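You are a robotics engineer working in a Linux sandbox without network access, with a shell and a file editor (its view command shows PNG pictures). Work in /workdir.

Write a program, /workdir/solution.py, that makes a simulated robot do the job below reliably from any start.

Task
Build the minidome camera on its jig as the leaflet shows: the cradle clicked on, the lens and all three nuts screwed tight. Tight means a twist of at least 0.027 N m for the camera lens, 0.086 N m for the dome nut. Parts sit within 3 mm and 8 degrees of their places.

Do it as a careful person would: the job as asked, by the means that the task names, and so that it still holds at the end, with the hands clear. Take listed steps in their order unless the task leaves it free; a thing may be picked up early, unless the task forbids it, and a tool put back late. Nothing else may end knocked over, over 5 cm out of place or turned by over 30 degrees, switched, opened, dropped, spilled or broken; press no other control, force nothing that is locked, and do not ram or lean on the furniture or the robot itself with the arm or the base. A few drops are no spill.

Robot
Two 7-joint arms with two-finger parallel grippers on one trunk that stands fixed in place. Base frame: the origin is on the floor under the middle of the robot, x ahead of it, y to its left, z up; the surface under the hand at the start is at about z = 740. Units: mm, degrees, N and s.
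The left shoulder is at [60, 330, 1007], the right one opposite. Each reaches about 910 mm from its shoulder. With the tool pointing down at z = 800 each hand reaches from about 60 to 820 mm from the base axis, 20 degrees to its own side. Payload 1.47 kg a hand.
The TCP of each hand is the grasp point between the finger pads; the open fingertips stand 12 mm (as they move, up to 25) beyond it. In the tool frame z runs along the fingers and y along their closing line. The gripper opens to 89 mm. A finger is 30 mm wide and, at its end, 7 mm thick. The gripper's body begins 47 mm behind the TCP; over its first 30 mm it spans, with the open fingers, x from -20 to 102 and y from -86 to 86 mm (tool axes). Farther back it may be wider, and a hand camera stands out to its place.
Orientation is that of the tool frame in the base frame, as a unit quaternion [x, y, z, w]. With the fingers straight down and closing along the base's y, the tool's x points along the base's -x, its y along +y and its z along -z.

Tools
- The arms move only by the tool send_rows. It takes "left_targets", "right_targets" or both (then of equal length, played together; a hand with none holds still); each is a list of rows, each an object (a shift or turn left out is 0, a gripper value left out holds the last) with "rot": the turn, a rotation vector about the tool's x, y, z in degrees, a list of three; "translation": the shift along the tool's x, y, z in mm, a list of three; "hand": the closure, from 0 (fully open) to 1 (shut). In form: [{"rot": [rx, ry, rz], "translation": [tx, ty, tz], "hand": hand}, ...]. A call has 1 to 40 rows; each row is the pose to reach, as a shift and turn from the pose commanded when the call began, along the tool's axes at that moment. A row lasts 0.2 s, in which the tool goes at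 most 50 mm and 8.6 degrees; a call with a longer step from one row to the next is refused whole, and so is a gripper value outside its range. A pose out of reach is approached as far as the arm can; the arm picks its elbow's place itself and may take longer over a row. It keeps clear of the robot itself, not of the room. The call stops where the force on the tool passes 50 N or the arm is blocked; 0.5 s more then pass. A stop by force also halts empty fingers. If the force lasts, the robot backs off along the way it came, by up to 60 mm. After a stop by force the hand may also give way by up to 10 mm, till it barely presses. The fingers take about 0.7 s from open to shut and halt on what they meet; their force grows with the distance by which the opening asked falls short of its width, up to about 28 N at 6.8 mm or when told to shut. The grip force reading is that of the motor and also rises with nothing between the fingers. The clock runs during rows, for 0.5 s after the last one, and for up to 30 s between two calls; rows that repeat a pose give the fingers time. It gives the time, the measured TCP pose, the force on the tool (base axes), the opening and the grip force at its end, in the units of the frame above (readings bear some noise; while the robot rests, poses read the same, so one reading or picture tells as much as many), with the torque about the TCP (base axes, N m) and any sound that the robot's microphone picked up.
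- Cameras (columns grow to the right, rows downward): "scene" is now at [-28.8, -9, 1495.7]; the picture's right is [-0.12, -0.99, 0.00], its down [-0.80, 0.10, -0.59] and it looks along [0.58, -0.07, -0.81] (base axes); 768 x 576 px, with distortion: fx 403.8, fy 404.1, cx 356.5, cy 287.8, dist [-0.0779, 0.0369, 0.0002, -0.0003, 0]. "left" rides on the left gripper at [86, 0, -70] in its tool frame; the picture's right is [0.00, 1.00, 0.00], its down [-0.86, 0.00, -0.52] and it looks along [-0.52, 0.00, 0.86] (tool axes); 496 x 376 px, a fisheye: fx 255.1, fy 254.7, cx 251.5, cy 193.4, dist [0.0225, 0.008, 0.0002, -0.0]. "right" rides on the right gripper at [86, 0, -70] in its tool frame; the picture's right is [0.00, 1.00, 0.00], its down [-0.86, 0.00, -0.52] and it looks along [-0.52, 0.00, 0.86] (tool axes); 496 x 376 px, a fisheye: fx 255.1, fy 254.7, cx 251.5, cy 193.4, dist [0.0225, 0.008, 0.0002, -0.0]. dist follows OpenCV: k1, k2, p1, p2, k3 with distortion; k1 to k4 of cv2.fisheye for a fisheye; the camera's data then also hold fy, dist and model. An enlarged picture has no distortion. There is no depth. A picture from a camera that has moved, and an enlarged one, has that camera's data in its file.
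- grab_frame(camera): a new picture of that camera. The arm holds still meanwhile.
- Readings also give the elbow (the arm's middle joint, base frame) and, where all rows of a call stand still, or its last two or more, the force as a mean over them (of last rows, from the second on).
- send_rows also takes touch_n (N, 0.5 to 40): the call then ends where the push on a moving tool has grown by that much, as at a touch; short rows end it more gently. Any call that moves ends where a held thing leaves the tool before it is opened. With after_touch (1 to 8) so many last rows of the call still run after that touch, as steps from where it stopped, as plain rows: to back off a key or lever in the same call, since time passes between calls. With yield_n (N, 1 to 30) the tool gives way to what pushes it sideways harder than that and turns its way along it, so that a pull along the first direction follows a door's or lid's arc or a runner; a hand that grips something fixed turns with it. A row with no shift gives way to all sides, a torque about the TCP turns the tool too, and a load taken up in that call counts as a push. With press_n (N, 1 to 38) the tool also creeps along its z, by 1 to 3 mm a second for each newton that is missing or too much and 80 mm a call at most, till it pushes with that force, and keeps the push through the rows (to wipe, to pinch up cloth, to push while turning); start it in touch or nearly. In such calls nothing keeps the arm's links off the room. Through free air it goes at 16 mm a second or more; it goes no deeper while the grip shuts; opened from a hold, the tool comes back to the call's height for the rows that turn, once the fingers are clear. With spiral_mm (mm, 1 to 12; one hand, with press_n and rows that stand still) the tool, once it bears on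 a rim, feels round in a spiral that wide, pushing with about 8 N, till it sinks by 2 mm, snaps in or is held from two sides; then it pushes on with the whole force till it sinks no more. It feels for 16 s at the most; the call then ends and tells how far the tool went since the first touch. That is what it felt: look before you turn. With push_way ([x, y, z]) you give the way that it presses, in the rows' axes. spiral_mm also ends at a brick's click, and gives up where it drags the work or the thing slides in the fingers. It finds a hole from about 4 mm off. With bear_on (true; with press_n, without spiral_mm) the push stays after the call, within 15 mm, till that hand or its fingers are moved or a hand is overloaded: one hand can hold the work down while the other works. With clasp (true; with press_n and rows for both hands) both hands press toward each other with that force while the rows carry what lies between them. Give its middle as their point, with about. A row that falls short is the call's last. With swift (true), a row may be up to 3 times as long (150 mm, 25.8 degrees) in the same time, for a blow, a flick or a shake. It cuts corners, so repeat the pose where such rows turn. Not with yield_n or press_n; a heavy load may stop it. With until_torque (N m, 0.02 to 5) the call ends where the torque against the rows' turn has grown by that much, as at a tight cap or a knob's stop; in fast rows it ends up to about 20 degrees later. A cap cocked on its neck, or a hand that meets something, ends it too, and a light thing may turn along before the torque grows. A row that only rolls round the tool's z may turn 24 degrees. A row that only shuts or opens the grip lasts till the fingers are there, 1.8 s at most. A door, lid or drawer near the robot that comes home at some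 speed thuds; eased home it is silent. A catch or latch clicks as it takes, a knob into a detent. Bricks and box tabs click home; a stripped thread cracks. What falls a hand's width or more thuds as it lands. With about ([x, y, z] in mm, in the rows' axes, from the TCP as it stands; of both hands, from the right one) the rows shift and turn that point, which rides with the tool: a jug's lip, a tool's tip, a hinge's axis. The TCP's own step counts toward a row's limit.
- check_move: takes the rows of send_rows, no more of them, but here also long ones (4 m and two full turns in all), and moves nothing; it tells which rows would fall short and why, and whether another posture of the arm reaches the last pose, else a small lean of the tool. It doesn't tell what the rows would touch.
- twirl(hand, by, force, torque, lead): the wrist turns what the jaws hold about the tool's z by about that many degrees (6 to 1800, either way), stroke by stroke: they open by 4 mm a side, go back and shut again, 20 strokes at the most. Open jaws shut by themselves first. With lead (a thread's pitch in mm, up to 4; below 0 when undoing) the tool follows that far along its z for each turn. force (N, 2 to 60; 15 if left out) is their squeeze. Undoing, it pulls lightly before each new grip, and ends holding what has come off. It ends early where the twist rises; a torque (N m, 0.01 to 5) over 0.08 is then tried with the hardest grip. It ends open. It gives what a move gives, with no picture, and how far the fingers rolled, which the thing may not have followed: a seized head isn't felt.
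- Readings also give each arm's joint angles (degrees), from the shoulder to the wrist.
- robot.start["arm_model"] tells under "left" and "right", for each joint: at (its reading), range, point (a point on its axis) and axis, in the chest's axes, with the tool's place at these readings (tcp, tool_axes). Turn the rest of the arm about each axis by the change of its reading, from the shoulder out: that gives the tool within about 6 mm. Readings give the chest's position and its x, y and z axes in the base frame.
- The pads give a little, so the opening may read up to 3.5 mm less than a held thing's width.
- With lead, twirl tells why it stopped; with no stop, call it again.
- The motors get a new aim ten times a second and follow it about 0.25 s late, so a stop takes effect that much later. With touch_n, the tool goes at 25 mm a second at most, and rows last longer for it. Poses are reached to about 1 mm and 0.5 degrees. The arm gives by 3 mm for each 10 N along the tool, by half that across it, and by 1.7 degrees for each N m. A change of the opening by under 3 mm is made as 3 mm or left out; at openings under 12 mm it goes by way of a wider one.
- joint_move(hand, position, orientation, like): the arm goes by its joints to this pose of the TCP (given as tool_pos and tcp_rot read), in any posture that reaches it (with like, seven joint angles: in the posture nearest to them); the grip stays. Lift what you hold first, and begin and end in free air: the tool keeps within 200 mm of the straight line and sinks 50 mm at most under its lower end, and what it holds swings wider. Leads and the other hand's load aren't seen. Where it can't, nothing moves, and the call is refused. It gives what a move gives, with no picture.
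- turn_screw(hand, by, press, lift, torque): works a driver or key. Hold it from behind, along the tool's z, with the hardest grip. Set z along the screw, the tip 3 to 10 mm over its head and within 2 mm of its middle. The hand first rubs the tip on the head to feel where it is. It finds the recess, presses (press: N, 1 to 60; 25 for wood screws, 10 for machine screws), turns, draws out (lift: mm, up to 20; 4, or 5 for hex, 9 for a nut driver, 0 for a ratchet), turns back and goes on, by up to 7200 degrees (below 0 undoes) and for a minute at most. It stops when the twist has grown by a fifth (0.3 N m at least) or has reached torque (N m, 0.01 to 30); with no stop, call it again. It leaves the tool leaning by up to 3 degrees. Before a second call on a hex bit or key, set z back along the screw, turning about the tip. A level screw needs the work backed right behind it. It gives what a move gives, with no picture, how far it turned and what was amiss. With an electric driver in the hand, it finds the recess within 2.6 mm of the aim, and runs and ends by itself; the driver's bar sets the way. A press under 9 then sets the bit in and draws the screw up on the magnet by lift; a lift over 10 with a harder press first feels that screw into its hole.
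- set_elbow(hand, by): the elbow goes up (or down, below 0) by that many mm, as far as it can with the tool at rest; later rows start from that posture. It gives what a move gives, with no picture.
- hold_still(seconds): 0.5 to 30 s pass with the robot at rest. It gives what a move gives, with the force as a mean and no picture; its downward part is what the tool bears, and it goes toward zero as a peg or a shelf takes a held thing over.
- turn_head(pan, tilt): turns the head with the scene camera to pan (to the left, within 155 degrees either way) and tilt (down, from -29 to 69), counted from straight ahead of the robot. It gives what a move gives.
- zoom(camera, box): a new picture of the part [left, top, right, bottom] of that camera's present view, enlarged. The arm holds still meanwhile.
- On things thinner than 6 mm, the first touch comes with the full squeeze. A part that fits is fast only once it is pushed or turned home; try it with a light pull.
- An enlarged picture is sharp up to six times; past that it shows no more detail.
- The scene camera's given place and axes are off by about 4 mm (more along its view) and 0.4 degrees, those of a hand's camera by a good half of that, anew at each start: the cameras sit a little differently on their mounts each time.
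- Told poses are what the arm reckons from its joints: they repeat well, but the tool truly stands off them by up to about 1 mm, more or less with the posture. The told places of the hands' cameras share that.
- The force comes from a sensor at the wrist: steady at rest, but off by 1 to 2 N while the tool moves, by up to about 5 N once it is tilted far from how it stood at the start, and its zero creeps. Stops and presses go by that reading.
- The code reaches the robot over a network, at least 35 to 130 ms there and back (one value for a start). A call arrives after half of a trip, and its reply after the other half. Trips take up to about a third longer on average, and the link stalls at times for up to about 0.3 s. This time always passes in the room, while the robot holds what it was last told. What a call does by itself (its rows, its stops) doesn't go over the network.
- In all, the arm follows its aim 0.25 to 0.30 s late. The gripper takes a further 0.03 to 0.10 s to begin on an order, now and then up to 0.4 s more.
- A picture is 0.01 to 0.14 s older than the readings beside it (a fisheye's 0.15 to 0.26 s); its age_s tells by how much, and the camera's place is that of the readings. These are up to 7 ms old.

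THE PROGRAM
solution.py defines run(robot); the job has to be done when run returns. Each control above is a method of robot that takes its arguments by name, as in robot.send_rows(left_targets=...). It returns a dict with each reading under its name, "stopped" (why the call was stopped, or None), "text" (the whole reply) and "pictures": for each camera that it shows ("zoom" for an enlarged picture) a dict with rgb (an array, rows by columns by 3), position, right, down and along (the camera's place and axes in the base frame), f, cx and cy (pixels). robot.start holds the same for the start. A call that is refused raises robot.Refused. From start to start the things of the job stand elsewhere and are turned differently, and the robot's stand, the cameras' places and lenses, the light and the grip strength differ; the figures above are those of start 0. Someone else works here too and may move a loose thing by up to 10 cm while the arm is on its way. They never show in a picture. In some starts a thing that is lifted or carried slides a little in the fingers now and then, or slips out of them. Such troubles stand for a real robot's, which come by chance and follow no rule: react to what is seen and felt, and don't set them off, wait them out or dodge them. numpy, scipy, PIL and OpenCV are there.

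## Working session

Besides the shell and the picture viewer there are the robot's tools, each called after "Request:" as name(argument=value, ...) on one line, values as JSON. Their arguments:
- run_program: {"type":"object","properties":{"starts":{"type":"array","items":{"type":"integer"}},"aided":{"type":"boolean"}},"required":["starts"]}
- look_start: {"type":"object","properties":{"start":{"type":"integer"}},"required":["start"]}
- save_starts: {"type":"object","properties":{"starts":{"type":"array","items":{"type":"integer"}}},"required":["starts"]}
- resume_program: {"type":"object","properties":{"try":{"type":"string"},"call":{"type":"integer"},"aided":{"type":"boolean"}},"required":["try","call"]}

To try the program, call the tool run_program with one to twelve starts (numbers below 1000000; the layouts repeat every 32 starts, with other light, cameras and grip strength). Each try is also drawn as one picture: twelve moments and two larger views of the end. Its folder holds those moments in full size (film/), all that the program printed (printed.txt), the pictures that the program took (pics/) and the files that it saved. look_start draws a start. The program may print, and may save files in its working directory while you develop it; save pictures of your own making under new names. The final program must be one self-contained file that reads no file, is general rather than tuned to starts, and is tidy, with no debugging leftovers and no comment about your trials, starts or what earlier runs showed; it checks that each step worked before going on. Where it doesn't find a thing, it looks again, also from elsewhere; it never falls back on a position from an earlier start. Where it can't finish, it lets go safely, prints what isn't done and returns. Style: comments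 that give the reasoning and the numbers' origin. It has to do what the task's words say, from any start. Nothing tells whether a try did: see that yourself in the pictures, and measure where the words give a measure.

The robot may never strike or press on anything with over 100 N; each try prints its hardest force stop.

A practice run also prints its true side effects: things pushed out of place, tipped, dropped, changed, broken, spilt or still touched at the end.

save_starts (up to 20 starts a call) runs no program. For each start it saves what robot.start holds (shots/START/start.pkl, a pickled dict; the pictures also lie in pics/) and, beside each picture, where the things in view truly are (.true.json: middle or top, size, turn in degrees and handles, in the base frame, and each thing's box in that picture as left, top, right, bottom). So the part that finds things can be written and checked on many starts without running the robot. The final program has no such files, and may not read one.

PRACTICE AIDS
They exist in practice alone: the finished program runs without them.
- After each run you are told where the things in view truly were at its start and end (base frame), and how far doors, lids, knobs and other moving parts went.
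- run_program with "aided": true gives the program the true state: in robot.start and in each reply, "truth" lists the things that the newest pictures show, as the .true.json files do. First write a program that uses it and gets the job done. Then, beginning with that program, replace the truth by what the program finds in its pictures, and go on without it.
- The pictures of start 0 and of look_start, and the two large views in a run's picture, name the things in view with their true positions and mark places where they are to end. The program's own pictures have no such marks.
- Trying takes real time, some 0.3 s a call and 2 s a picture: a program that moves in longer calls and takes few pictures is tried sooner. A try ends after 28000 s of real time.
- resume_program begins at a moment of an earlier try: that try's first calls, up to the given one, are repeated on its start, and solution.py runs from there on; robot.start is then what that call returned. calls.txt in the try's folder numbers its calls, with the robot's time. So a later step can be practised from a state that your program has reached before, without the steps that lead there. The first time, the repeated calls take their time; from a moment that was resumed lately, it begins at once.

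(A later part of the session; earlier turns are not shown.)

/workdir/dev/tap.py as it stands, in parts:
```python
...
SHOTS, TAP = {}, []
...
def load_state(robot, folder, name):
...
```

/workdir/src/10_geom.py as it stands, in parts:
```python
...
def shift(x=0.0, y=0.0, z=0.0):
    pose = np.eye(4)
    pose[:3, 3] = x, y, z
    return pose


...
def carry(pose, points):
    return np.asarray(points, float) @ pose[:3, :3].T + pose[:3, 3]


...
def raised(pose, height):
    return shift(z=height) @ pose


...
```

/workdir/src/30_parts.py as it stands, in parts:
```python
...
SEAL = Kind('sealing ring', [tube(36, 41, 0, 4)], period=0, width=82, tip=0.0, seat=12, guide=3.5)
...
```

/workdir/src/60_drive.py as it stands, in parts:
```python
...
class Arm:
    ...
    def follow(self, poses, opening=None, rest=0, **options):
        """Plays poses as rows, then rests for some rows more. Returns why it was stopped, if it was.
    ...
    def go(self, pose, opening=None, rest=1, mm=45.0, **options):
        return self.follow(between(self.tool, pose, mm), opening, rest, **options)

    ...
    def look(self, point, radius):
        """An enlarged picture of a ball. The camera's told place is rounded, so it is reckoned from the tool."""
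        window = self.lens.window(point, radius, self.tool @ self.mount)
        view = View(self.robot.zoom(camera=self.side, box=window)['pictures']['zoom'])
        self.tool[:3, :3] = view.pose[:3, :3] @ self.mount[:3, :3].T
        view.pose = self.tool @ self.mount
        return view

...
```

```bash
cd /workdir && cat src/80*.py dev/tap.py /tmp/tail.py dev/build.py dev/lib.py dev/ov.py
```

```text
# ---------------------------------------------------------------- the job

ORDER = (BASE, SEAL, BOARD, CRADLE, BLOCK, LENS, INFRARED, HOOD, COVER, NUT, NUT, NUT)
SITS_ON = {SEAL: BASE, BOARD: BASE, CRADLE: BOARD, BLOCK: CRADLE, LENS: BLOCK, INFRARED: BLOCK, HOOD: LENS,
           COVER: BASE, NUT: BASE}
PARKED = {'right': shift(350, -305, 1180), 'left': shift(350, 330, 1180)}      # high, out of the head's view
FREE = [3, 3, 3, 5, 5, 5]       # spread for fitting a thing that may lie askew
HOVER = 14.0                    # mm between a held part and what takes it, for the camera to see both


class Thing:
    def __init__(self, kind, pose):
        self.kind, self.pose = kind, pose

    def solids(self):
        return moved(self.kind.solids, self.pose)

    def middle(self):
        return carry(self.pose, [0, 0, self.kind.height / 2])


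class Job:
    def __init__(self, robot):
        self.robot = robot
        self.right, self.left = self.arms = Arm(robot, 'right'), Arm(robot, 'left')
        self.jig, self.wall, self.fixtures = None, None, []
        self.loose, self.built = [], []
        self.scene_correction = np.eye(4)
        self.parked = set()

    # ------------------------------------------------------------ getting about

    def space(self, without=None):
        if not self.fixtures:
            # Until the bench has been looked over, keep 14 cm above it and short of whatever stands at its back.
            return Space(self.wall, [box(2000, 3000, 0, TABLE + 140), box(400, 3000, 0, 1100, shift(1020))])
        things = [thing for thing in self.loose + self.built if thing is not without]
        solids = [solid for thing in things for solid in moved(thing.kind.bulk, thing.pose)]
        return Space(self.wall, solids + moved(JIG, self.jig), self.fixtures)

    def travel(self, arm, joints):
        self.parked.discard(arm)
        route = self.space().route(arm.chain, arm.joints, joints, arm.opening)
        if route is None:
            raise Trouble(f'no free way for the {arm.side} arm')
        for posture in route:
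            stopped = arm.jump(posture)
            if stopped:
                raise Trouble(stopped)

    def park(self, *arms):
        for arm in arms:
            if arm not in self.parked:
                self.travel(arm, arm.chain.postures(PARKED[arm.side] @ turn(z=-90) @ DOWN)[0])
                self.parked.add(arm)

    def visit(self, arm, joints):
        self.park(*[other for other in self.arms if other is not arm])
        self.travel(arm, joints)

    # ------------------------------------------------------------ finding things

    def overview(self):
        """Enlarged pictures of the whole bench from the head."""
        self.park(self.left, self.right)
        self.robot.turn_head(pan=-8, tilt=50)
        whole = View(self.robot.grab_frame(camera='scene')['pictures']['scene'])
        windows = [whole.window(np.array([x, y, TABLE]), radius)
                   for x, radius in ((430, 185), (760, 200)) for y in (-480, -170, 140, 400)]
        views = [View(self.robot.zoom(camera='scene', box=window)['pictures']['zoom']) for window in windows]
        for view in views:
            view.pose = self.scene_correction @ view.pose
        return views

    def prepare(self):
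        for arm in self.arms:
            arm.calibrate()
        # The wall is not seen yet. It can be no nearer than the right arm reaches now, or when it hangs plain.
        links = self.right.chain.link_balls(self.right.joints)
        self.wall = min((links[:, 1] - links[:, 3]).min() - 1, self.right.chain.shoulder[1] - 150)
        views = self.overview()
        survey = Survey(views)
        seen, support = survey.jig()
        self.wall = survey.wall(seen)
        # The head's camera is off by up to 2 cm on the bench; the hand's camera tells by how much.
        arm = self.right
        self.visit(arm, arm.chain.postures(shift(seen[0, 3] - 110, seen[1, 3] + 30, TABLE + 200) @ turn(z=-30) @ DOWN)[0])
        arm.go(arm.tool)
        self.jig, support = locate(arm.look(seen[:3, 3], 125), JIG, [seen], 30, LEVEL, arm.hand_solids())
        self.scene_correction = self.jig @ inverse(seen)
        for view in views:
            view.pose = self.scene_correction @ view.pose
        survey = Survey(views)
        self.wall = survey.wall(self.jig)
        known = survey.cover(JIG, self.jig)
        tall = wider_than(survey.clutter(known), 120, 8)
        self.loose = [Thing(kind, pose) for kind, pose in survey.parts(ORDER, tall)]
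        for thing in self.loose:
            known |= survey.cover(thing.kind.bulk, thing.pose)
        # One picture gives no heights. Cables and stands are low, cartons and devices are a hand high,
        # and anything as wide as the leaflet rises to its height a little behind its foot.
        low = survey.clutter(known)
        bulky = wider_than(low, 50, 14) & ~known
        behind = ndimage.distance_transform_edt(tall) > 45
        self.fixtures = [(height, ndimage.distance_transform_edt(~mask))
                         for height, mask in ((13, low), (90, bulky), (270, behind)) if mask.any()]

    def blockers(self, arm, place, without=None):
        near = [thing for thing in self.loose + self.built
                if thing is not without and norm(thing.pose[:2, 3] - place[:2]) < 120]
        return arm.hand_solids() + [solid for thing in near for solid in thing.solids()]

    def examine(self, arm, thing, distance):
        """Puts a loose thing's pose right from the hand's camera, if it lies within distance of where it was."""
        kind = thing.kind
        view = arm.look(thing.middle(), kind.radius + distance + 8)
        blockers = self.blockers(arm, thing.middle(), thing)
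        turns = (-6, -3, 0, 3, 6) if kind.period else (0,)
        pose, support = locate(view, kind.solids, [thing.pose @ turn(z=yaw) for yaw in turns], distance, LEVEL, blockers)
        if support < 0.65:
            # It may rest on the jig, or lean on its edge.
            leans = [(0, 0), *[polar(lean, angle) for lean in (8, 17) for angle in range(0, 360, 45)]]
            poses = [nudged(upright([*thing.pose[:2, 3], TABLE + rest], yaw_of(thing.pose)), [0, 0, 0, *lean, 0])
                     for rest in (0, 7, 14) for lean in leans]
            askew = locate(view, kind.solids, poses, distance + 8, FREE, blockers, keep=8)
            if askew[1] > support + 0.1:
                pose, support = askew
        if support < 0.45:
            raise Trouble(f'the {kind.name} is not where it was')
        thing.pose = pose

    # ------------------------------------------------------------ taking and carrying

    def seat_of(self, kind):
        """The pose that a part of this kind has when it is home."""
        if kind is BASE:
            return self.jig @ NEST
        under = next(thing for thing in self.built if thing.kind is SITS_ON[kind]).pose
        seat = upright([*under[:2, 3], self.jig[2, 3] + kind.seat], yaw_of(under))
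        if kind is NUT:
            return seat @ radial(STUD_CIRCLE, THIRDS[sum(thing.kind is NUT for thing in self.built)])
        return seat

    def plan_to_seat(self, thing):
        kind = thing.kind
        seat = self.seat_of(kind)
        goals = [seat @ turn(z=yaw) for yaw in range(0, 360, kind.period or 15)]
        # The fingers pass between the studs with the sealing ring, and stay beside the dome with a nut.
        every = {SEAL: 60, NUT: 180}.get(kind)

        def suits(tool):
            return every is None or abs(wrapped(yaw_of(inverse(seat) @ tool @ DOWN), every)) < 8

        if not kind.period:
            thing.pose = thing.pose @ turn(z=yaw_of(seat) - yaw_of(thing.pose))
        space = self.space(thing)
        for arm in self.arms:
            plan = best_plan(arm, space, thing, goals, kind.guide + HOVER, suits=suits)
            if plan:
                return plan
        return None

    def plan_to_bench(self, thing):
        """A plan that puts the part on a free spot from where the right hand can take it straight down."""
        space, kind = self.space(thing), thing.kind
        spots = np.array([(x, y, TABLE + 6, 0) for x in range(380, 660, 20) for y in range(-300, 280, 20)], float)
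        room = np.minimum(space.room(spots, table=False) - kind.radius, 50)
        reach = np.linalg.norm(spots[:, :2] - self.right.chain.shoulder[:2], axis=1)
        spots = spots[(reach < 640) & (room > min(45, room.max() - 5)) & (spots[:, 1] > self.wall + 200)]
        goals = [upright([x, y, TABLE], yaw_of(thing.pose) + yaw) for x, y in spots[:, :2] for yaw in (0, 60, -60)]
        arms = sorted(self.arms, key=lambda arm: norm(arm.chain.shoulder - thing.pose[:3, 3]))
        for tilt in (0, 10, -10, 20, -20, 30, 40, 50):
            for arm in arms:
                plan = best_plan(arm, space, thing, goals, 10.0, tilt)
                if plan:
                    return plan
        raise Trouble(f'no way to take the {kind.name}')

    def take(self, thing, plan):
        """Looks twice on the way down, grips, and returns the part's pose in the tool frame."""
        arm, kind = plan.arm, thing.kind
        self.visit(arm, plan.joints)
        arm.go(arm.tool, gape(kind), rest=0)
        self.examine(arm, thing, 16)
        if plan.slack(self.space(thing), thing, arm.joints) is None:
            raise Trouble(f'the {kind.name} needs another grasp')
        arm.go(thing.pose @ plan.hold @ shift(z=-(kind.height - kind.tip + 8)), rest=2)
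        self.examine(arm, thing, 5)
        at_part = thing.pose @ plan.hold
        arm.go(at_part @ shift(z=-(kind.height - kind.tip + 3)), rest=0)
        if arm.go(at_part, mm=4, touch_n=6):
            raise Trouble(f'the fingers met something at the {kind.name}')
        arm.follow([arm.tool], opening=max(kind.width - 8, 0))
        if not -4.5 < arm.opening - kind.width < 1.5:
            raise Trouble(f'the fingers closed to {arm.opening:.1f} mm on the {kind.name}')
        return inverse(arm.tool) @ thing.pose

    def bring(self, thing, plan, held):
        arm = plan.arm
        way = carrying(self.space(thing), thing.kind, thing.pose, raised(plan.goal, plan.hover))
        stopped = arm.follow([pose @ inverse(held) for pose in way], rest=2)
        thing.pose = arm.tool @ held
        if stopped:
            raise Trouble(stopped)

    def let_go(self, arm, thing):
        arm.follow([arm.tool], opening=gape(thing.kind))
        arm.go(arm.tool @ shift(z=-(thing.kind.height - thing.kind.tip + 15)), mm=15, rest=2)

    def ferry(self, thing):
        plan = self.plan_to_bench(thing)
        arm = plan.arm
        held = self.take(thing, plan)
        self.bring(thing, plan, held)
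        arm.go(raised(plan.goal, -3) @ inverse(held), mm=2, touch_n=3)
        thing.pose = upright([*(arm.tool @ held)[:2, 3], TABLE], yaw_of(arm.tool @ held))
        self.let_go(arm, thing)
        arm.go(raised(arm.tool, 60), rest=0)

    # ------------------------------------------------------------ putting parts together

    def align(self, arm, thing, held, goal):
        """Sees the held part and what takes it in one picture. Returns both poses anew."""
        kind = thing.kind
        view = arm.look(goal[:3, 3] + [0, 0, kind.guide + HOVER / 2 + kind.height / 3], kind.radius + 24)
        held, support = locate(view.within(arm.tool), kind.solids, [held], 4, [1, 1, 0, 0, 0, 2 * bool(kind.period)],
                               fingers(arm.opening) + knuckles(arm.opening))
        thing.pose = arm.tool @ held
        before = self.seat_of(kind)
        if kind is BASE:
            self.jig, _ = fit(view, JIG, self.jig, LEVEL, self.blockers(arm, goal[:3, 3]))
        else:
            under = next(one for one in self.built if one.kind is SITS_ON[kind])
            under.pose, _ = locate(view, under.kind.solids, [under.pose], 3,
                                   [1, 1, 0, 0, 0, 1 * (bool(under.kind.period) and kind is not NUT)],
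                                   self.blockers(arm, goal[:3, 3], under))
        return held, self.seat_of(kind) @ inverse(before) @ goal

    def insert(self, thing, plan, held):
        arm, kind = plan.arm, thing.kind
        held, goal = self.align(arm, thing, held, plan.goal)
        arm.go(raised(goal, kind.guide + 3) @ inverse(held), mm=6)
        drop = {BOARD: 2.0, BASE: 1.0}.get(kind, -1.0)
        arm.go(raised(goal, drop) @ inverse(held), mm=1.5, touch_n=4)
        return goal, held

    def mount(self, kind):
        thing = next(thing for thing in self.loose if thing.kind is kind)
        plan = self.plan_to_seat(thing)
        if plan is None:
            self.ferry(thing)
            plan = self.plan_to_seat(thing)
        held = self.take(thing, plan)
        self.bring(thing, plan, held)
        goal, held = self.insert(thing, plan, held)
        self.let_go(plan.arm, thing)
        self.loose.remove(thing)
        self.built.append(thing)
        view = plan.arm.look(goal[:3, 3] + [0, 0, kind.height / 2], kind.radius + 15)
        thing.pose, _ = locate(view, kind.solids, [goal], 3, [1, 1, 0, 0, 0, 2 * bool(kind.period)],
                               self.blockers(plan.arm, goal[:3, 3], thing))
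        plan.arm.go(raised(plan.arm.tool, max(TABLE + 125 - plan.arm.tool[2, 3], 0)), rest=0)


def run(robot):
    job = Job(robot)
    job.prepare()
    for kind in ORDER:
        job.mount(kind)
# ---- development taps (not part of the final program)
import pickle, time, traceback, os
np.set_printoptions(precision=2, suppress=True, linewidth=200)
class Tap:
    def __init__(self, robot, first=0):
        self.real, self.start, self.Refused, self.n, self.last = robot, robot.start, robot.Refused, first, None
    def __getattr__(self, name):
        def call(**k):
            o = getattr(self.real, name)(**k); self.n += 1
            if name in ('zoom', 'grab_frame'):
                self.truth = o.get('truth'); return o
            h = k.get('hand') or ('left' if 'left_targets' in k else 'right')
            rows = k.get(h + '_targets'); extra = {a: b for a, b in k.items() if not a.endswith('targets') and a not in ('hand', 'position', 'orientation', 'like')}
            what = '%d rows%s' % (len(rows), ' hand %.2f' % rows[-1]['hand'] if 'hand' in rows[-1] else '') if rows else name
            dq = ' dq %.0f' % np.abs(np.array(o[h + '_joint angles']) - k['like']).max() if 'like' in k else ''
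            print('  %3d %5.0fs %s %s %s%s -> %s F%s Tz%.3f w%.1f/%.0f %s' % (self.n, o['t'], h[0], what, extra or '', dq, o[h + '_tool_pos'], o[h + '_force'], o[h + '_ft_torque'][2], o[h + '_width'], o[h + '_finger_force'], (o['stopped'] or '')[:110]), *['%s=%s' % (a, b) for a, b in o.items() if a.replace(h + '_', '') not in KNOWN and not a.startswith(('left_', 'right_'))])
            if name == 'twirl' or 'spiral_mm' in k or VERBOSE: print('      ', ' | '.join(l for l in o['text'].split('\n') if l.split(':')[0].replace('left_', '').replace('right_', '') not in KNOWN)[:500])
            self.last = o
            return o
        return call
VERBOSE = False
KNOWN = 'stopped,text,t,tool_pos,tcp_rot,force,ft_torque,width,finger_force,joint angles,elbow,chest position,chest axes,head pan, tilt,pictures,truth'.split(',') + ['head pan, tilt']
NAMES = {id(k.solids): k.name.split()[-1] if k is not INFRARED else 'ir' for k in ORDER}; NAMES[id(JIG)] = 'jig'
SHOTS, TAP = {}, []
_locate, _fit, _depth = locate, fit, [0]
def _record(view, solids, before, pose, support, blockers):
    if view.size[0] != 496 or _depth[0]: return
    name = NAMES.get(id(solids), 'other'); n = TAP[0].n
    spread = [3, 3, 3, 0, 0, 0]; free = _fit(view, solids, pose, spread, blockers, (3, 2, 1.5))
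    print('      fit %d %s %s yaw %.1f lean %.1f sup %.2f | moved %s | z free %s %.2f' % (n, name, pose[:3, 3], yaw_of(pose), lean_of(pose), support, gap(before, pose)[[0, 1, 2, 5]], gap(pose, free[0])[:3], free[1]))
    im = SHOTS.setdefault(n, np.ascontiguousarray((255 * (view.rgb[::-1, ::-1, ::-1] / 255.) ** .7).astype(np.uint8)))
    t = Trace(view, solids, pose, blockers, 7); t.match(pose, 1.5)
    for p, w, o in zip(t.pixels, t.weight, t.offset):
        cv2.circle(im, tuple(np.round((495 - p) * 16).astype(int)), 16, (0, 255, 0) if w > 0 and abs(o) < 1.2 else (0, 0, 255), -1, cv2.LINE_AA, 4)
    cv2.putText(im, str(n), (4, 24), 0, .8, (255, 0, 255), 2); cv2.imwrite('o%03d.jpg' % n, im)
    if KEEP: pickle.dump(dict(rgb=view.rgb, pose=view.pose, focus=view.focus, centre=view.centre, name=name, at=pose, before=before, blockers=[(s.profile, s.at, s.core, s.square) for s in blockers]), open('v%03d_%s.pkl' % (n, name), 'wb'))
KEEP = False
def locate(view, solids, poses, distance, spread, blockers=(), keep=1):
    _depth[0] += 1; out = _locate(view, solids, poses, distance, spread, blockers, keep); _depth[0] -= 1
    _record(view, solids, poses[len(poses) // 2], *out, blockers); return out
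def fit(view, solids, pose, spread, blockers=(), *a, **k):
    out = _fit(view, solids, pose, spread, blockers, *a, **k); _record(view, solids, pose, *out, blockers); return out
KINDS = {k.name: k for k in ORDER}
def save_state(job, name):
    th = lambda l: [(t.kind.name, t.pose) for t in l]
    pickle.dump(dict(n=TAP[0].n, jig=job.jig, wall=job.wall, fixtures=[(h, m.astype(np.float16)) for h, m in job.fixtures], loose=th(job.loose), built=th(job.built), corr=job.scene_correction, parked=[a.side for a in job.parked], mounts=[a.mount for a in job.arms], start={k: v for k, v in TAP[0].start.items() if k != 'truth'}), open('state_%s.pkl' % name, 'wb')) if name.startswith('0') else pickle.dump(dict(n=TAP[0].n, jig=job.jig, loose=th(job.loose), built=th(job.built), parked=[a.side for a in job.parked]), open('state_%s.pkl' % name, 'wb'))
def load_state(robot, folder, name):
    import glob
    d = pickle.load(open(glob.glob('/workdir/runs/%s/state_0*.pkl' % folder.split('+')[0])[0], 'rb')); d.update(pickle.load(open('/workdir/runs/%s/state_%s.pkl' % (folder.split('+')[-1], name), 'rb')))
    tap = Tap(robot, d['n']); now = robot.start; tap.start = d['start']; TAP.append(tap); job = Job(tap)
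    job.jig, job.wall, job.fixtures, job.scene_correction = d['jig'], d['wall'], [(h, m.astype(float)) for h, m in d['fixtures']], d['corr']
    job.loose, job.built = [[Thing(KINDS[n], p) for n, p in d[k]] for k in ('loose', 'built')]
    job.parked = {a for a in job.arms if a.side in d['parked']}
    o = now if 'right_tool_pos' in now else tap.hold_still(seconds=0.5)
    for a, m in zip(job.arms, d['mounts']): a.mount = m; a.note(o)
    return job
_mount = Job.mount
def mount(self, kind):
    name = '%d_%s' % (len(self.built), NAMES[id(kind.solids)]); save_state(self, name); print('==', name, 'after call', TAP[0].n, 'cpu %.0f' % time.process_time())
    return _mount(self, kind)
Job.mount = mount
_best_plan = best_plan
def best_plan(arm, space, thing, goals, hover, tilt=0.0, **k):
    t0 = time.process_time(); p = _best_plan(arm, space, thing, goals, hover, tilt, **k)
    if p or time.process_time() - t0 > .5: print('   plan', arm.side, 'tilt', tilt, '%.1fs' % (time.process_time() - t0), *(('yaw', round(yaw_of(thing.pose @ p.hold @ DOWN)), '->', round(yaw_of(p.goal @ p.hold @ DOWN)), 'goal', p.goal[:3, 3], p.joints.round()) if p else ()))
    return p
_run = run
def run(robot):
    TAP.append(Tap(robot))
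    try: _run(TAP[0])
    except Exception: print(traceback.format_exc()[-900:])
KEEP = True
ORDER_ALL = ORDER
def _run(robot):
    job = Job(robot)
    job.prepare()
    for kind in ORDER[:6]:
        job.mount(kind)
import sys, glob, os
os.chdir(os.path.dirname(os.path.abspath(__file__)) + '/..')
text = ''.join(open(f).read() for f in sorted(glob.glob('src/[0-9]*.py'))).rstrip('\n') + '\n'
for f in sys.argv[1:]: text += '\n\n' + open(f).read()
compile(text, 'solution.py', 'exec')
open('solution.py', 'w').write(text); print(text.count('\n'), 'lines')
import glob, pickle, os, time, json
from scipy.optimize import least_squares
_here = os.path.dirname(os.path.abspath(__file__))
for _f in sorted(glob.glob(_here + '/../src/[0-9]*.py')): exec(compile(open(_f).read(), _f, 'exec'))
np.set_printoptions(precision=2, suppress=True, linewidth=170)
def draw(view, items, k=1):
    im = cv2.resize(view.rgb[:, :, ::-1], None, fx=k, fy=k, interpolation=cv2.INTER_CUBIC)
    for solids, pose, blockers in items:
        t = Trace(view, solids, pose, blockers)
        if not len(t.points): continue
        t.match(pose, 1.5)
        for p, w, o in zip(t.pixels, t.weight, t.offset):
            cv2.circle(im, tuple(np.round(((p + .5) * k - .5) * 16).astype(int)), 14, (0, 255, 0) if w > 0 and abs(o) < 1.2 else (0, 0, 255), -1, cv2.LINE_AA, 4)
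    return im
def mosaic(ims, cols, out):
    H = max(i.shape[0] for i in ims); W = max(i.shape[1] for i in ims)
    M = np.zeros((H * ((len(ims) + cols - 1) // cols), W * cols, 3), np.uint8)
    for k, im in enumerate(ims): M[k // cols * H:k // cols * H + im.shape[0], k % cols * W:k % cols * W + im.shape[1]] = im
    cv2.imwrite(out, M)
"""ov.py run cols n n n ... -> pics/a.png (overlays of those calls)"""
import sys, cv2, numpy as np, glob
run = glob.glob('/workdir/runs/%s*' % sys.argv[1])[0]; cols = int(sys.argv[2])
ims = [cv2.imread('%s/o%03d.jpg' % (run, int(n))) for n in sys.argv[3:]]
ims = [i for i in ims if i is not None]
M = np.zeros((496 * ((len(ims) + cols - 1) // cols), 496 * cols, 3), np.uint8)
for k, im in enumerate(ims): M[k // cols * 496:k // cols * 496 + 496, k % cols * 496:k % cols * 496 + 496] = im
if cols > 3: M = cv2.resize(M, None, fx=3.1 / cols, fy=3.1 / cols, interpolation=cv2.INTER_AREA)
cv2.imwrite('/workdir/pics/a.png', M)
```

Request:
run_program(starts=[2,9])

```text
start 2: the program ran to its end; ended at 61 s after 42 calls; force stops 0; side effects: md seal is still touched; picture: runs/007_start2/film.png
truly, at the start (base frame, mm): dome base middle [613.0, 140.0, 756.0], turned -105.0 degrees; blue sealing ring middle [748.0, 151.0, 754.0], turned -90.0 degrees; camera board middle [649.0, 291.0, 746.0], turned -125.0 degrees; sensor block middle [410.0, -2.0, 750.0], turned 89.0 degrees; infrared ring middle [484.0, -208.0, 744.0], turned -78.0 degrees; lens hood middle [459.0, -21.0, 745.0], turned -96.0 degrees; dome cover middle [735.0, -265.0, 768.0], turned 50.0 degrees; sensor cradle middle [777.0, 10.0, 749.0], turned 45.0 degrees; camera lens middle [510.0, 138.0, 749.0], turned -172.0 degrees; dome nut middle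 [501.0, -130.0, 747.0], turned -13.0 degrees; dome nut middle [764.0, -47.0, 747.0], turned -26.0 degrees; dome nut middle [537.0, -248.0, 747.0], turned 145.0 degrees
truly, at the end (base frame, mm): dome base middle [650.0, -39.0, 768.0], turned -90.0 degrees; blue sealing ring middle [748.0, 151.0, 754.0], turned -90.0 degrees; camera board middle [649.0, 291.0, 746.0], turned -125.0 degrees; sensor block middle [410.0, -2.0, 750.0], turned 89.0 degrees; infrared ring middle [484.0, -208.0, 744.0], turned -78.0 degrees; lens hood middle [459.0, -21.0, 745.0], turned -96.0 degrees; dome cover middle [735.0, -265.0, 768.0], turned 50.0 degrees; sensor cradle middle [777.0, 10.0, 749.0], turned 45.0 degrees; camera lens middle [510.0, 138.0, 749.0], turned -172.0 degrees; dome nut middle [501.0, -130.0, 747.0], turned -13.0 degrees; dome nut middle [764.0, -47.0, 747.0], turned -26.0 degrees; dome nut middle [537.0, -248.0, 747.0], turned 145.0 degrees; gel crimp carton middle [993.0, 251.0, 757.0], turned -92.0 degrees; leaflet middle [945.0, -39.0, 873.0], turned -90.0 degrees; yellow network plug middle [662.0, 426.0, 746.0], turned -90.0 degrees; gland carton middle [988.0, 366.0, 777.0], turned -85.0 degrees
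bout the tool's z of=[220.0, -160.0]
   31    49s l 1 rows hand 0.00  -> [653.4, -38.5, 774.4] F[0.0, -0.3, 0.2] Tz0.000 w88.8/0  left joints allow a turn about the tool's z of=[220.0, -160.0]
   32    50s l 5 rows  -> [653.2, -39.0, 814.4] F[0.0, -0.1, 0.0] Tz0.010 w88.8/0  left joints allow a turn about the tool's z of=[220.0, -150.0]
      fit 33 base [648.94 -38.55 752.  ] yaw 0.1 lean 0.0 sup 0.86 | moved [ 0.67 -0.15  0.    0.23] | z free [-0.29  0.01 -0.59] 0.86
   34    52s l 2 rows  -> [653.3, -38.7, 864.6] F[-0.1, -0.4, -0.1] Tz0.010 w88.8/0  left joints allow a turn about the tool's z of=[220.0, -150.0]
== 1_ring after call 34 cpu 17
   plan left tilt 10 0.0s yaw 105 -> 105 goal [420. 180. 740.] [ 10.  51.   2.  59.   8.  66. -67.]
   35    55s l joint_move  dq 1 -> [745.8, 165.8, 867.5] F[0.2, 0.2, -0.1] Tz0.000 w88.8/0 
   36    56s l 1 rows hand 0.00  -> [745.9, 165.6, 867.7] F[0.3, 0.5, 0.0] Tz0.000 w88.8/0  left joints allow a turn about the tool's z of=[120.0, -260.0]
      fit 37 ring [748.4  151.34 752.  ] yaw 1.6 lean 0.0 sup 0.73 | moved [-0.77 -0.44  0.    1.53] | z free [ 0.21  0.3  -0.99] 0.82
   38    57s l 4 rows  -> [748.1, 150.8, 780.0] F[0.2, 0.3, 0.0] Tz0.000 w88.8/0  left joints allow a turn about the tool's z of=[120.0, -260.0]
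      fit 39 ring [748.44 151.5  752.  ] yaw 3.3 lean 0.0 sup 0.81 | moved [0.04 0.16 0.   1.66] | z free [ 0.04  0.15 -0.53] 0.82
   40    58s l 1 rows  -> [749.6, 149.9, 776.1] F[0.1, 0.2, 0.1] Tz0.000 w88.8/0  left joints allow a turn about the tool's z of=[130.0, -250.0]
   41    60s l 3 rows {'touch_n': 6} -> [749.0, 149.0, 768.7] F[0.1, 0.3, 0.1] Tz0.000 w88.8/0  left joints allow a turn about the tool's z of=[130.0, -250.0]
   42    61s l 1 rows hand 0.17  -> [749.1, 149.3, 768.8] F[0.3, 0.1, 0.0] Tz0.000 w74.8/1  left joints allow a turn about the tool's z of=[130.0, -250.0]
Traceback (most recent call last):
  File "solution.py", line 1363, in run
    try: _run(TAP[0])
         ~~~~^^^^^^^^
  File "solution.py", line 1373, in _run
    job.mount(kind)
    ~~~~~~~~~^^^^^^
  File "solution.py", line 1353, in mount
    return _mount(self, kind)
  File "solution.py", line 1273, in mount
    self.ferry(thing)
    ~~~~~~~~~~^^^^^^^
  File "solution.py", line 1235, in ferry
    held = self.take(thing, plan)
  File "solution.py", line 1217, in take
    raise Trouble(f'the fingers closed to {arm.opening:.1f} mm on the {kind.name}')
<run_path>.Trouble: the fingers closed to 74.8 mm on the sealing ring

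start 9: the program ran to its end; ended at 69 s after 43 calls; force stops 0; side effects: md seal is still touched; picture: runs/007_start9/film.png
truly, at the start (base frame, mm): dome base middle [433.0, 50.0, 756.0], turned 47.0 degrees; blue sealing ring middle [748.0, 151.0, 754.0], turned -90.0 degrees; camera board middle [638.0, 239.0, 746.0], turned 103.0 degrees; sensor block middle [572.0, 186.0, 750.0], turned -63.0 degrees; infrared ring middle [608.0, -360.0, 744.0], turned -81.0 degrees; lens hood middle [801.0, -297.0, 745.0], turned -92.0 degrees; dome cover middle [719.0, -185.0, 768.0], turned 17.0 degrees; sensor cradle middle [567.0, 288.0, 749.0], turned 131.0 degrees; camera lens middle [681.0, -287.0, 749.0], turned -120.0 degrees; dome nut middle [615.0, -276.0, 747.0], turned -51.0 degrees; dome nut middle [773.0, -74.0, 747.0], turned 107.0 degrees; dome nut middle [585.0, -197.0, 747.0], turned 45.0 degrees; yellow network plug middle [662.0, 426.0, 746.0], turned -90.0 degrees; green power plug middle [660.0, 491.0, 746.0], turned -90.0 degrees
truly, at the end (base frame, mm): dome base middle [650.0, -40.0, 768.0], turned -90.0 degrees; blue sealing ring middle [748.0, 151.0, 754.0], turned -90.0 degrees; camera board middle [638.0, 239.0, 746.0], turned 103.0 degrees; sensor block middle [572.0, 186.0, 750.0], turned -63.0 degrees; infrared ring middle [608.0, -360.0, 744.0], turned -81.0 degrees; lens hood middle [801.0, -297.0, 745.0], turned -92.0 degrees; dome cover middle [719.0, -185.0, 768.0], turned 17.0 degrees; sensor cradle middle [567.0, 288.0, 749.0], turned 131.0 degrees; camera lens middle [681.0, -287.0, 749.0], turned -120.0 degrees; dome nut middle [615.0, -276.0, 747.0], turned -51.0 degrees; dome nut middle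 [773.0, -74.0, 747.0], turned 107.0 degrees; dome nut middle [585.0, -197.0, 747.0], turned 45.0 degrees; gel crimp carton middle [993.0, 251.0, 757.0], turned -92.0 degrees; leaflet middle [945.0, -39.0, 873.0], turned -90.0 degrees; yellow network plug middle [662.0, 426.0, 746.0], turned -90.0 degrees; gland carton middle [988.0, 366.0, 777.0], turned -85.0 degrees
z of=[170.0, -220.0]
   31    53s r 1 rows hand 0.00  -> [651.0, -41.2, 773.0] F[0.3, -0.6, 0.1] Tz0.000 w88.8/0  right joints allow a turn about the tool's z of=[170.0, -220.0]
   32    55s r 5 rows  -> [652.0, -40.9, 813.0] F[0.2, -0.5, -0.3] Tz0.000 w88.8/0  right joints allow a turn about the tool's z of=[170.0, -210.0]
      fit 33 base [648.21 -40.31 752.  ] yaw 0.1 lean 0.0 sup 0.54 | moved [1.02 0.42 0.   0.2 ] | z free [-0.77  0.05 -1.75] 0.83
   34    56s r 2 rows  -> [651.5, -41.6, 865.7] F[0.2, -0.6, -0.2] Tz-0.020 w88.8/0  right joints allow a turn about the tool's z of=[170.0, -210.0]
== 1_ring after call 34 cpu 21
   plan left tilt 0.0 0.0s yaw 105 -> 120 goal [648.21 -40.31 764.  ] [ 15.  62.  -0.  39.   0.  79. -60.]
   35    59s r joint_move  dq 1 -> [350.3, -305.2, 1180.1] F[0.0, -0.4, 0.2] Tz0.000 w88.8/0 
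   36    63s l joint_move  dq 1 -> [745.8, 147.9, 867.0] F[-0.2, -0.1, 0.1] Tz0.000 w88.8/0 
   37    64s l 1 rows hand 0.00  -> [745.8, 148.8, 867.0] F[-0.2, 0.0, 0.3] Tz0.000 w88.8/0  left joints allow a turn about the tool's z of=[120.0, -240.0]
      fit 38 ring [747.8  150.46 752.  ] yaw 1.7 lean 0.0 sup 0.69 | moved [1.91 2.06 0.   1.64] | z free [ 0.12  0.54 -1.15] 0.84
   39    65s l 4 rows  -> [748.0, 150.4, 779.2] F[-0.2, -0.1, 0.1] Tz0.000 w88.8/0  left joints allow a turn about the tool's z of=[120.0, -250.0]
      fit 40 ring [748.2  150.57 752.  ] yaw 3.2 lean 0.0 sup 0.76 | moved [0.4  0.11 0.   1.44] | z free [-0.04  0.32 -0.7 ] 0.75
   41    66s l 1 rows  -> [748.4, 150.1, 773.8] F[0.0, 0.3, 0.5] Tz0.010 w88.8/0  left joints allow a turn about the tool's z of=[130.0, -240.0]
   42    68s l 3 rows {'touch_n': 6} -> [748.2, 150.3, 767.0] F[0.1, -0.1, 0.3] Tz0.000 w88.8/0  left joints allow a turn about the tool's z of=[130.0, -240.0]
   43    68s l 1 rows hand 0.17  -> [748.3, 150.3, 767.1] F[0.0, 0.0, 0.4] Tz0.000 w74.8/1  left joints allow a turn about the tool's z of=[130.0, -240.0]
Traceback (most recent call last):
  File "solution.py", line 1363, in run
    try: _run(TAP[0])
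         ~~~~^^^^^^^^
  File "solution.py", line 1373, in _run
    job.mount(kind)
    ~~~~~~~~~^^^^^^
  File "solution.py", line 1353, in mount
    return _mount(self, kind)
  File "solution.py", line 1275, in mount
    held = self.take(thing, plan)
  File "solution.py", line 1217, in take
    raise Trouble(f'the fingers closed to {arm.opening:.1f} mm on the {kind.name}')
<run_path>.Trouble: the fingers closed to 74.8 mm on the sealing ring
```

```bash
cd /workdir && cut -c1-210 runs/007_start9/printed.txt | sed 's/ [a-z]* joints allow.*//' | head -60; ls runs/007_start9; cat runs/007_start9/calls.txt | head -5
```

```text
      fit 1 other [ 0.98 -0.68 -0.88] yaw 0.0 lean 0.0 sup 0.64 | moved [ 0.98 -0.68 -0.88  0.  ] | z free [-0. -0.  0.] 0.64
      fit 2 other [-0.4   0.81 -1.35] yaw 0.0 lean 0.0 sup 0.67 | moved [-0.4   0.81 -1.35  0.  ] | z free [-0.  0.  0.] 0.67
    3     7s l joint_move  dq 2 -> [350.1, 330.0, 1180.3] F[-0.2, 0.2, 0.3] Tz0.000 w88.8/0 
    4     9s r joint_move  dq 0 -> [349.5, -305.4, 1180.4] F[0.3, 0.1, -0.3] Tz-0.010 w88.8/0 
    5    10s r turn_head {'pan': -8, 'tilt': 50} -> [349.8, -305.4, 1180.1] F[0.3, -0.2, -0.2] Tz-0.010 w88.8/0 
   15    16s r joint_move  dq 1 -> [554.9, -238.3, 1246.0] F[0.1, -0.5, 0.1] Tz0.040 w88.8/0 
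   16    18s r joint_move  dq 0 -> [538.5, -4.8, 939.4] F[-0.2, 0.1, -0.7] Tz0.000 w88.8/0 
   17    19s r 2 rows  -> [538.6, -5.2, 939.9] F[0.1, -0.4, -0.2] Tz-0.010 w88.8/0 
      fit 18 jig [648.75 -39.98 752.  ] yaw -0.0 lean 0.0 sup 0.84 | moved [ 0.15 -4.79  0.   -0.22] | z free [ 1.26 -0.68 -1.9 ] 0.88
== 0_base after call 18 cpu 16
   plan right tilt 0.0 0.1s yaw -43 -> 180 goal [646.4  -39.98 752.  ] [ 46.  19.  -0. 111.  -0.  50. -91.]
   19    31s r joint_move  dq 3 -> [431.7, 49.9, 860.4] F[0.3, -0.2, -0.1] Tz-0.010 w88.8/0 
   20    32s r 1 rows hand 0.00  -> [432.1, 49.9, 860.6] F[0.5, -0.3, -0.4] Tz0.000 w88.8/0 
      fit 21 base [433.74  48.08 740.  ] yaw 136.9 lean 0.0 sup 0.67 | moved [-1.58  1.12  0.   -0.11] | z free [ 0.31 -0.41 -1.85] 0.83
   22    34s r 4 rows  -> [431.0, 50.3, 793.9] F[0.2, -0.2, -0.1] Tz0.000 w88.8/0 
      fit 23 base [433.76  48.51 740.  ] yaw 136.9 lean 0.0 sup 0.60 | moved [ 0.02  0.44  0.   -0.01] | z free [ 0.45 -0.57 -1.57] 0.82
      fit 23 base [434.25  47.82 738.32] yaw 137.0 lean 0.4 sup 0.83 | moved [ 0.51 -0.26 -8.68  0.03] | z free [ 0. -0. -0.] 0.83
   24    38s r 1 rows  -> [431.3, 52.0, 787.6] F[0.3, -0.5, 0.1] Tz0.000 w88.8/0 
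   25    40s r 9 rows {'touch_n': 6} -> [430.9, 50.9, 758.5] F[0.3, -0.6, -0.2] Tz0.000 w88.8/0 
   26    42s r 1 rows hand 0.14  -> [430.7, 50.8, 758.6] F[0.3, -0.3, 0.2] Tz0.000 w84.0/27 
   27    47s r 23 rows  -> [651.1, -39.6, 795.6] F[0.1, -0.4, -2.0] Tz0.000 w84.0/28 
      fit 28 base [-4.07 -0.02 20.33] yaw 153.4 lean 0.4 sup 0.80 | moved [ 0.35 -0.36  0.    0.13] | z free [-0.09 -0.    0.1 ] 0.80
      fit 28 jig [649.53 -40.74 752.  ] yaw -0.1 lean 0.0 sup 0.50 | moved [ 0.78 -0.76  0.   -0.08] | z free [-0.15  1.11 -1.63] 0.71
   29    49s r 3 rows  -> [651.8, -40.7, 785.4] F[0.3, -0.5, -1.8] Tz0.000 w84.0/28 
   30    52s r 10 rows {'touch_n': 4} -> [651.1, -40.2, 773.9] F[0.1, 2.1, -0.6] Tz0.050 w84.0/27 
   31    53s r 1 rows hand 0.00  -> [651.0, -41.2, 773.0] F[0.3, -0.6, 0.1] Tz0.000 w88.8/0 
   32    55s r 5 rows  -> [652.0, -40.9, 813.0] F[0.2, -0.5, -0.3] Tz0.000 w88.8/0 
      fit 33 base [648.21 -40.31 752.  ] yaw 0.1 lean 0.0 sup 0.54 | moved [1.02 0.42 0.   0.2 ] | z free [-0.77  0.05 -1.75] 0.83
   34    56s r 2 rows  -> [651.5, -41.6, 865.7] F[0.2, -0.6, -0.2] Tz-0.020 w88.8/0 
== 1_ring after call 34 cpu 21
   plan left tilt 0.0 0.0s yaw 105 -> 120 goal [648.21 -40.31 764.  ] [ 15.  62.  -0.  39.   0.  79. -60.]
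   35    59s r joint_move  dq 1 -> [350.3, -305.2, 1180.1] F[0.0, -0.4, 0.2] Tz0.000 w88.8/0 
   36    63s l joint_move  dq 1 -> [745.8, 147.9, 867.0] F[-0.2, -0.1, 0.1] Tz0.000 w88.8/0 
   37    64s l 1 rows hand 0.00  -> [745.8, 148.8, 867.0] F[-0.2, 0.0, 0.3] Tz0.000 w88.8/0 
      fit 38 ring [747.8  150.46 752.  ] yaw 1.7 lean 0.0 sup 0.69 | moved [1.91 2.06 0.   1.64] | z free [ 0.12  0.54 -1.15] 0.84
   39    65s l 4 rows  -> [748.0, 150.4, 779.2] F[-0.2, -0.1, 0.1] Tz0.000 w88.8/0 
      fit 40 ring [748.2  150.57 752.  ] yaw 3.2 lean 0.0 sup 0.76 | moved [0.4  0.11 0.   1.44] | z free [-0.04  0.32 -0.7 ] 0.75
   41    66s l 1 rows  -> [748.4, 150.1, 773.8] F[0.0, 0.3, 0.5] Tz0.010 w88.8/0 
   42    68s l 3 rows {'touch_n': 6} -> [748.2, 150.3, 767.0] F[0.1, -0.1, 0.3] Tz0.000 w88.8/0 
   43    68s l 1 rows hand 0.17  -> [748.3, 150.3, 767.1] F[0.0, 0.0, 0.4] Tz0.000 w74.8/1 
Traceback (most recent call last):
  File "solution.py", line 1363, in run
    try: _run(TAP[0])
         ~~~~^^^^^^^^
  File "solution.py", line 1373, in _run
    job.mount(kind)
    ~~~~~~~~~^^^^^^
  File "solution.py", line 1353, in mount
    return _mount(self, kind)
  File "solution.py", line 1275, in mount
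    held = self.take(thing, plan)
  File "solution.py", line 1217, in take
    raise Trouble(f'the fingers closed to {arm.opening:.1f} mm on the {kind.name}')
<run_path>.Trouble: the fingers closed to 74.8 mm on the sealing ring

calls.txt
film
film.png
o001.jpg
o002.jpg
o018.jpg
o021.jpg
o023.jpg
o028.jpg
o033.jpg
o038.jpg
o040.jpg
pics
printed.txt
solution.py
state_0_base.pkl
state_1_ring.pkl
v001_other.pkl
v002_other.pkl
v018_jig.pkl
v021_base.pkl
v023_base.pkl
v028_base.pkl
v028_jig.pkl
v033_base.pkl
v038_ring.pkl
v040_ring.pkl
1 0.1 s zoom
2 0.6 s zoom
3 6.7 s joint_move
4 9.1 s joint_move
5 10.2 s turn_head
```

```bash
cd /workdir && ls runs/007_start9/o*.jpg | sed 's/.*o0*//; s/.jpg//' | tr '\n' ' ' && python3 dev/ov.py 007_start9 3 $(ls runs/007_start9/o*.jpg | sed 's/.*\/o0*//; s/.jpg//' | tail -6)
```

```text
1 2 18 21 23 28 33 38 40 
```

View /workdir/pics/a.png

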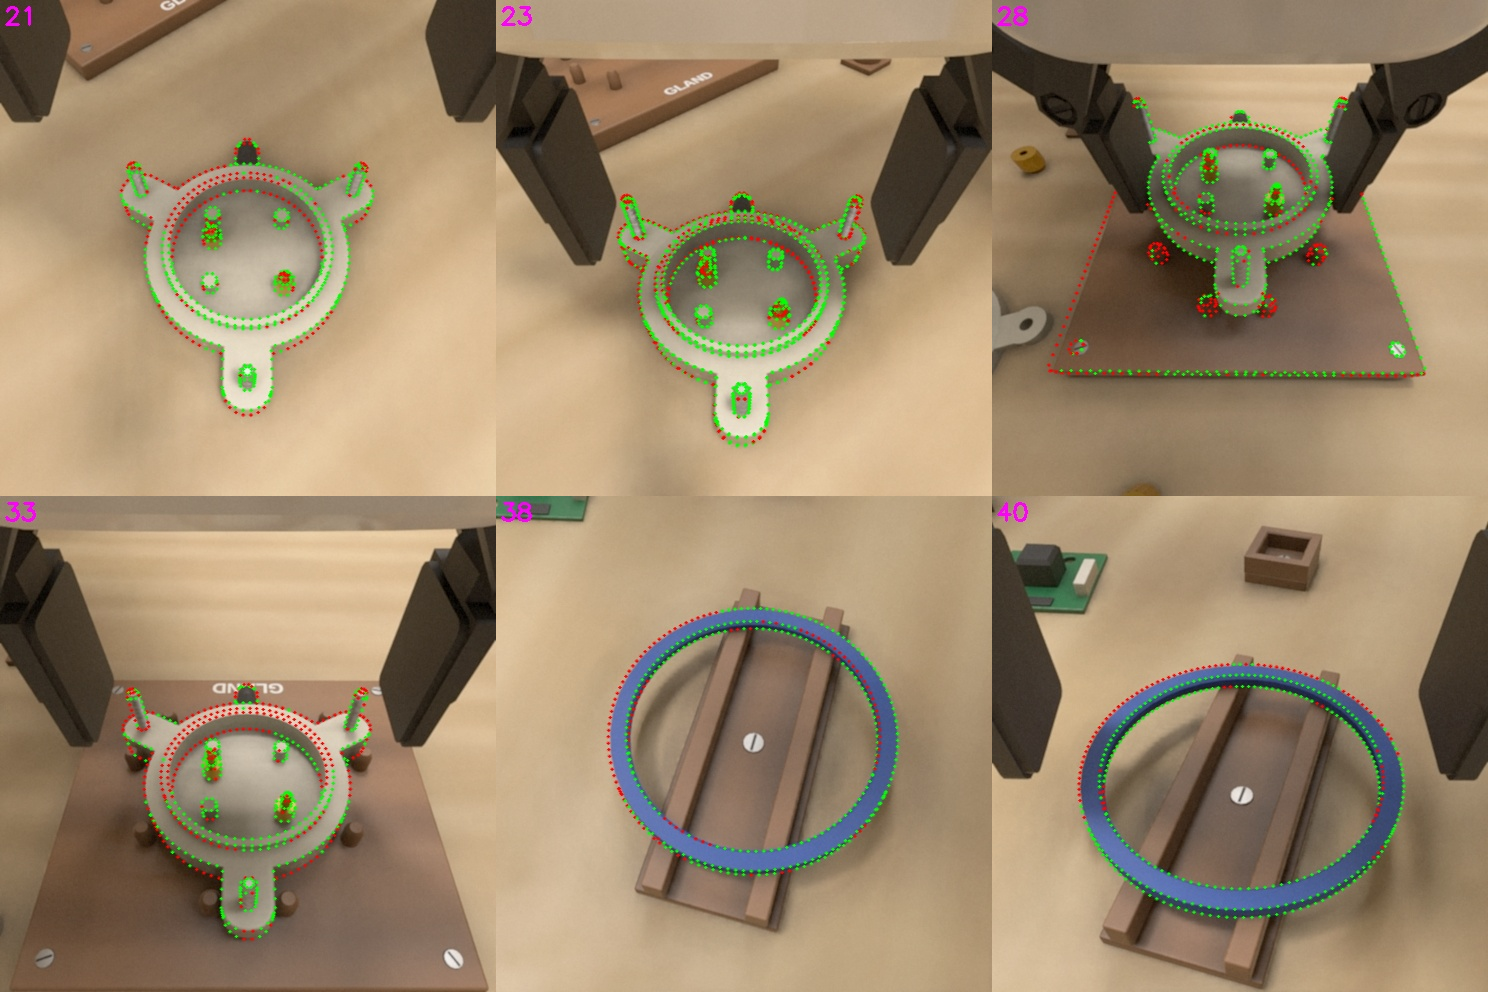

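```bash
cd /workdir && ls runs/007_start9/film && cat > /tmp/tail.py <<'EOF'
KEEP = True
VERBOSE = True
def _run(robot):
    job = load_state(robot.real, '007_start9', '1_ring'); TAP[0] = TAP[1]; TAP[0].n = 42
    arm = job.left
    ring = next(t for t in job.loose if t.kind is SEAL)
    def shot(name):
        v = arm.look(carry(arm.tool, [0, 0, 12]), 55); cv2.imwrite(name + '.jpg', v.rgb[::-1, ::-1, ::-1])
    arm.go(arm.tool @ shift(z=2))
    for w in (84, 80, 76, 70, 60):
        arm.follow([arm.tool], opening=w, rest=3); shot('s%d' % w)
    arm.follow([arm.tool], opening=88, rest=3); shot('s88')
    arm.follow([arm.tool], opening=79, rest=3)
    arm.go(raised(arm.tool, 30), mm=10); shot('up')
EOF
python3 dev/build.py dev/tap.py /tmp/tail.py
```

```text
00_0s.png
01_7s.png
02_10s.png
03_17s.png
04_31s.png
05_38s.png
06_38s.png
07_47s.png
08_53s.png
09_59s.png
10_65s.png
11_69s.png
1380 lines
```

Request:
resume_program(try="007_start9", call=42)

```text
start 9: the program ran to its end; ended at 83 s after 16 calls; force stops 0; side effects: none; picture: runs/008_start9/film.png
truly, at the start (base frame, mm): dome base middle [433.0, 50.0, 756.0], turned 47.0 degrees; blue sealing ring middle [748.0, 151.0, 754.0], turned -90.0 degrees; camera board middle [638.0, 239.0, 746.0], turned 103.0 degrees; sensor block middle [572.0, 186.0, 750.0], turned -63.0 degrees; infrared ring middle [608.0, -360.0, 744.0], turned -81.0 degrees; lens hood middle [801.0, -297.0, 745.0], turned -92.0 degrees; dome cover middle [719.0, -185.0, 768.0], turned 17.0 degrees; sensor cradle middle [567.0, 288.0, 749.0], turned 131.0 degrees; camera lens middle [681.0, -287.0, 749.0], turned -120.0 degrees; dome nut middle [615.0, -276.0, 747.0], turned -51.0 degrees; dome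 nut middle [773.0, -74.0, 747.0], turned 107.0 degrees; dome nut middle [585.0, -197.0, 747.0], turned 45.0 degrees; yellow network plug middle [662.0, 426.0, 746.0], turned -90.0 degrees; green power plug middle [660.0, 491.0, 746.0], turned -90.0 degrees
truly, at the end (base frame, mm): dome base middle [650.0, -40.0, 768.0], turned -90.0 degrees; blue sealing ring middle [748.0, 151.0, 757.0], turned -90.0 degrees; camera board middle [638.0, 239.0, 746.0], turned 103.0 degrees; sensor block middle [572.0, 186.0, 750.0], turned -63.0 degrees; infrared ring middle [608.0, -360.0, 744.0], turned -81.0 degrees; lens hood middle [801.0, -297.0, 745.0], turned -92.0 degrees; dome cover middle [719.0, -185.0, 768.0], turned 17.0 degrees; sensor cradle middle [567.0, 288.0, 749.0], turned 131.0 degrees; camera lens middle [681.0, -287.0, 749.0], turned -120.0 degrees; dome nut middle [615.0, -276.0, 747.0], turned -51.0 degrees; dome nut middle [773.0, -74.0, 747.0], turned 107.0 degrees; dome nut middle [585.0, -197.0, 747.0], turned 45.0 degrees; gel crimp carton middle [993.0, 251.0, 757.0], turned -92.0 degrees; leaflet middle [945.0, -39.0, 873.0], turned -90.0 degrees; yellow network plug middle [662.0, 426.0, 746.0], turned -90.0 degrees; gland carton middle [988.0, 366.0, 777.0], turned -85.0 degrees
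eft joints allow a turn about the tool's z of=[130.0, -240.0]
       left joints allow a turn about the tool's z of: [130.0, -240.0]
   44    70s l 4 rows hand 0.05  -> [748.3, 150.5, 765.1] F[-0.1, -0.1, 0.6] Tz0.000 w84.0/0  left joints allow a turn about the tool's z of=[130.0, -240.0]
       left_mean force: [-0.06, -0.08, 0.58] | right_mean force: [0.22, -0.59, -0.11] | left joints allow a turn about the tool's z of: [130.0, -240.0]
   46    72s l 4 rows hand 0.10  -> [748.3, 150.5, 765.0] F[-0.1, -0.1, 0.5] Tz0.000 w80.4/1  left joints allow a turn about the tool's z of=[130.0, -240.0]
       left_mean force: [-0.06, -0.09, 0.58] | right_mean force: [0.21, -0.56, -0.11] | left joints allow a turn about the tool's z of: [130.0, -240.0]
   48    74s l 4 rows hand 0.14  -> [748.3, 150.5, 765.1] F[0.1, 0.2, 0.8] Tz0.000 w75.9/1  left joints allow a turn about the tool's z of=[130.0, -240.0]
       left_mean force: [0.06, 0.07, 0.87] | right_mean force: [0.21, -0.55, -0.07] | left joints allow a turn about the tool's z of: [130.0, -240.0]
   50    75s l 4 rows hand 0.21  -> [748.3, 150.5, 765.1] F[-0.5, -0.1, 1.2] Tz0.000 w70.0/1  left joints allow a turn about the tool's z of=[130.0, -240.0]
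       left_mean force: [-0.09, -0.05, 0.52] | right_mean force: [0.2, -0.55, -0.14] | left joints allow a turn about the tool's z of: [130.0, -240.0]
   52    77s l 4 rows hand 0.32  -> [748.2, 150.5, 764.9] F[0.0, 0.0, 0.4] Tz0.000 w60.8/1  left joints allow a turn about the tool's z of=[130.0, -240.0]
       left_mean force: [0.11, -0.01, 1.02] | right_mean force: [0.18, -0.58, -0.16] | left joints allow a turn about the tool's z of: [130.0, -240.0]
   54    79s l 4 rows hand 0.01  -> [748.2, 150.5, 764.9] F[0.0, -0.1, 0.5] Tz0.000 w87.9/0  left joints allow a turn about the tool's z of=[130.0, -240.0]
       left_mean force: [0.03, -0.02, 0.46] | right_mean force: [0.15, -0.61, -0.16] | left joints allow a turn about the tool's z of: [130.0, -240.0]
   56    81s l 4 rows hand 0.11  -> [748.2, 150.5, 764.9] F[0.0, 0.1, 0.5] Tz0.000 w79.5/1  left joints allow a turn about the tool's z of=[130.0, -240.0]
       left_mean force: [0.03, -0.02, 0.48] | right_mean force: [0.12, -0.64, -0.21] | left joints allow a turn about the tool's z of: [130.0, -240.0]
   57    82s l 5 rows  -> [748.2, 150.4, 795.1] F[0.1, 0.2, -0.1] Tz0.000 w79.5/0  left joints allow a turn about the tool's z of=[130.0, -240.0]
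       left joints allow a turn about the tool's z of: [130.0, -240.0]
```

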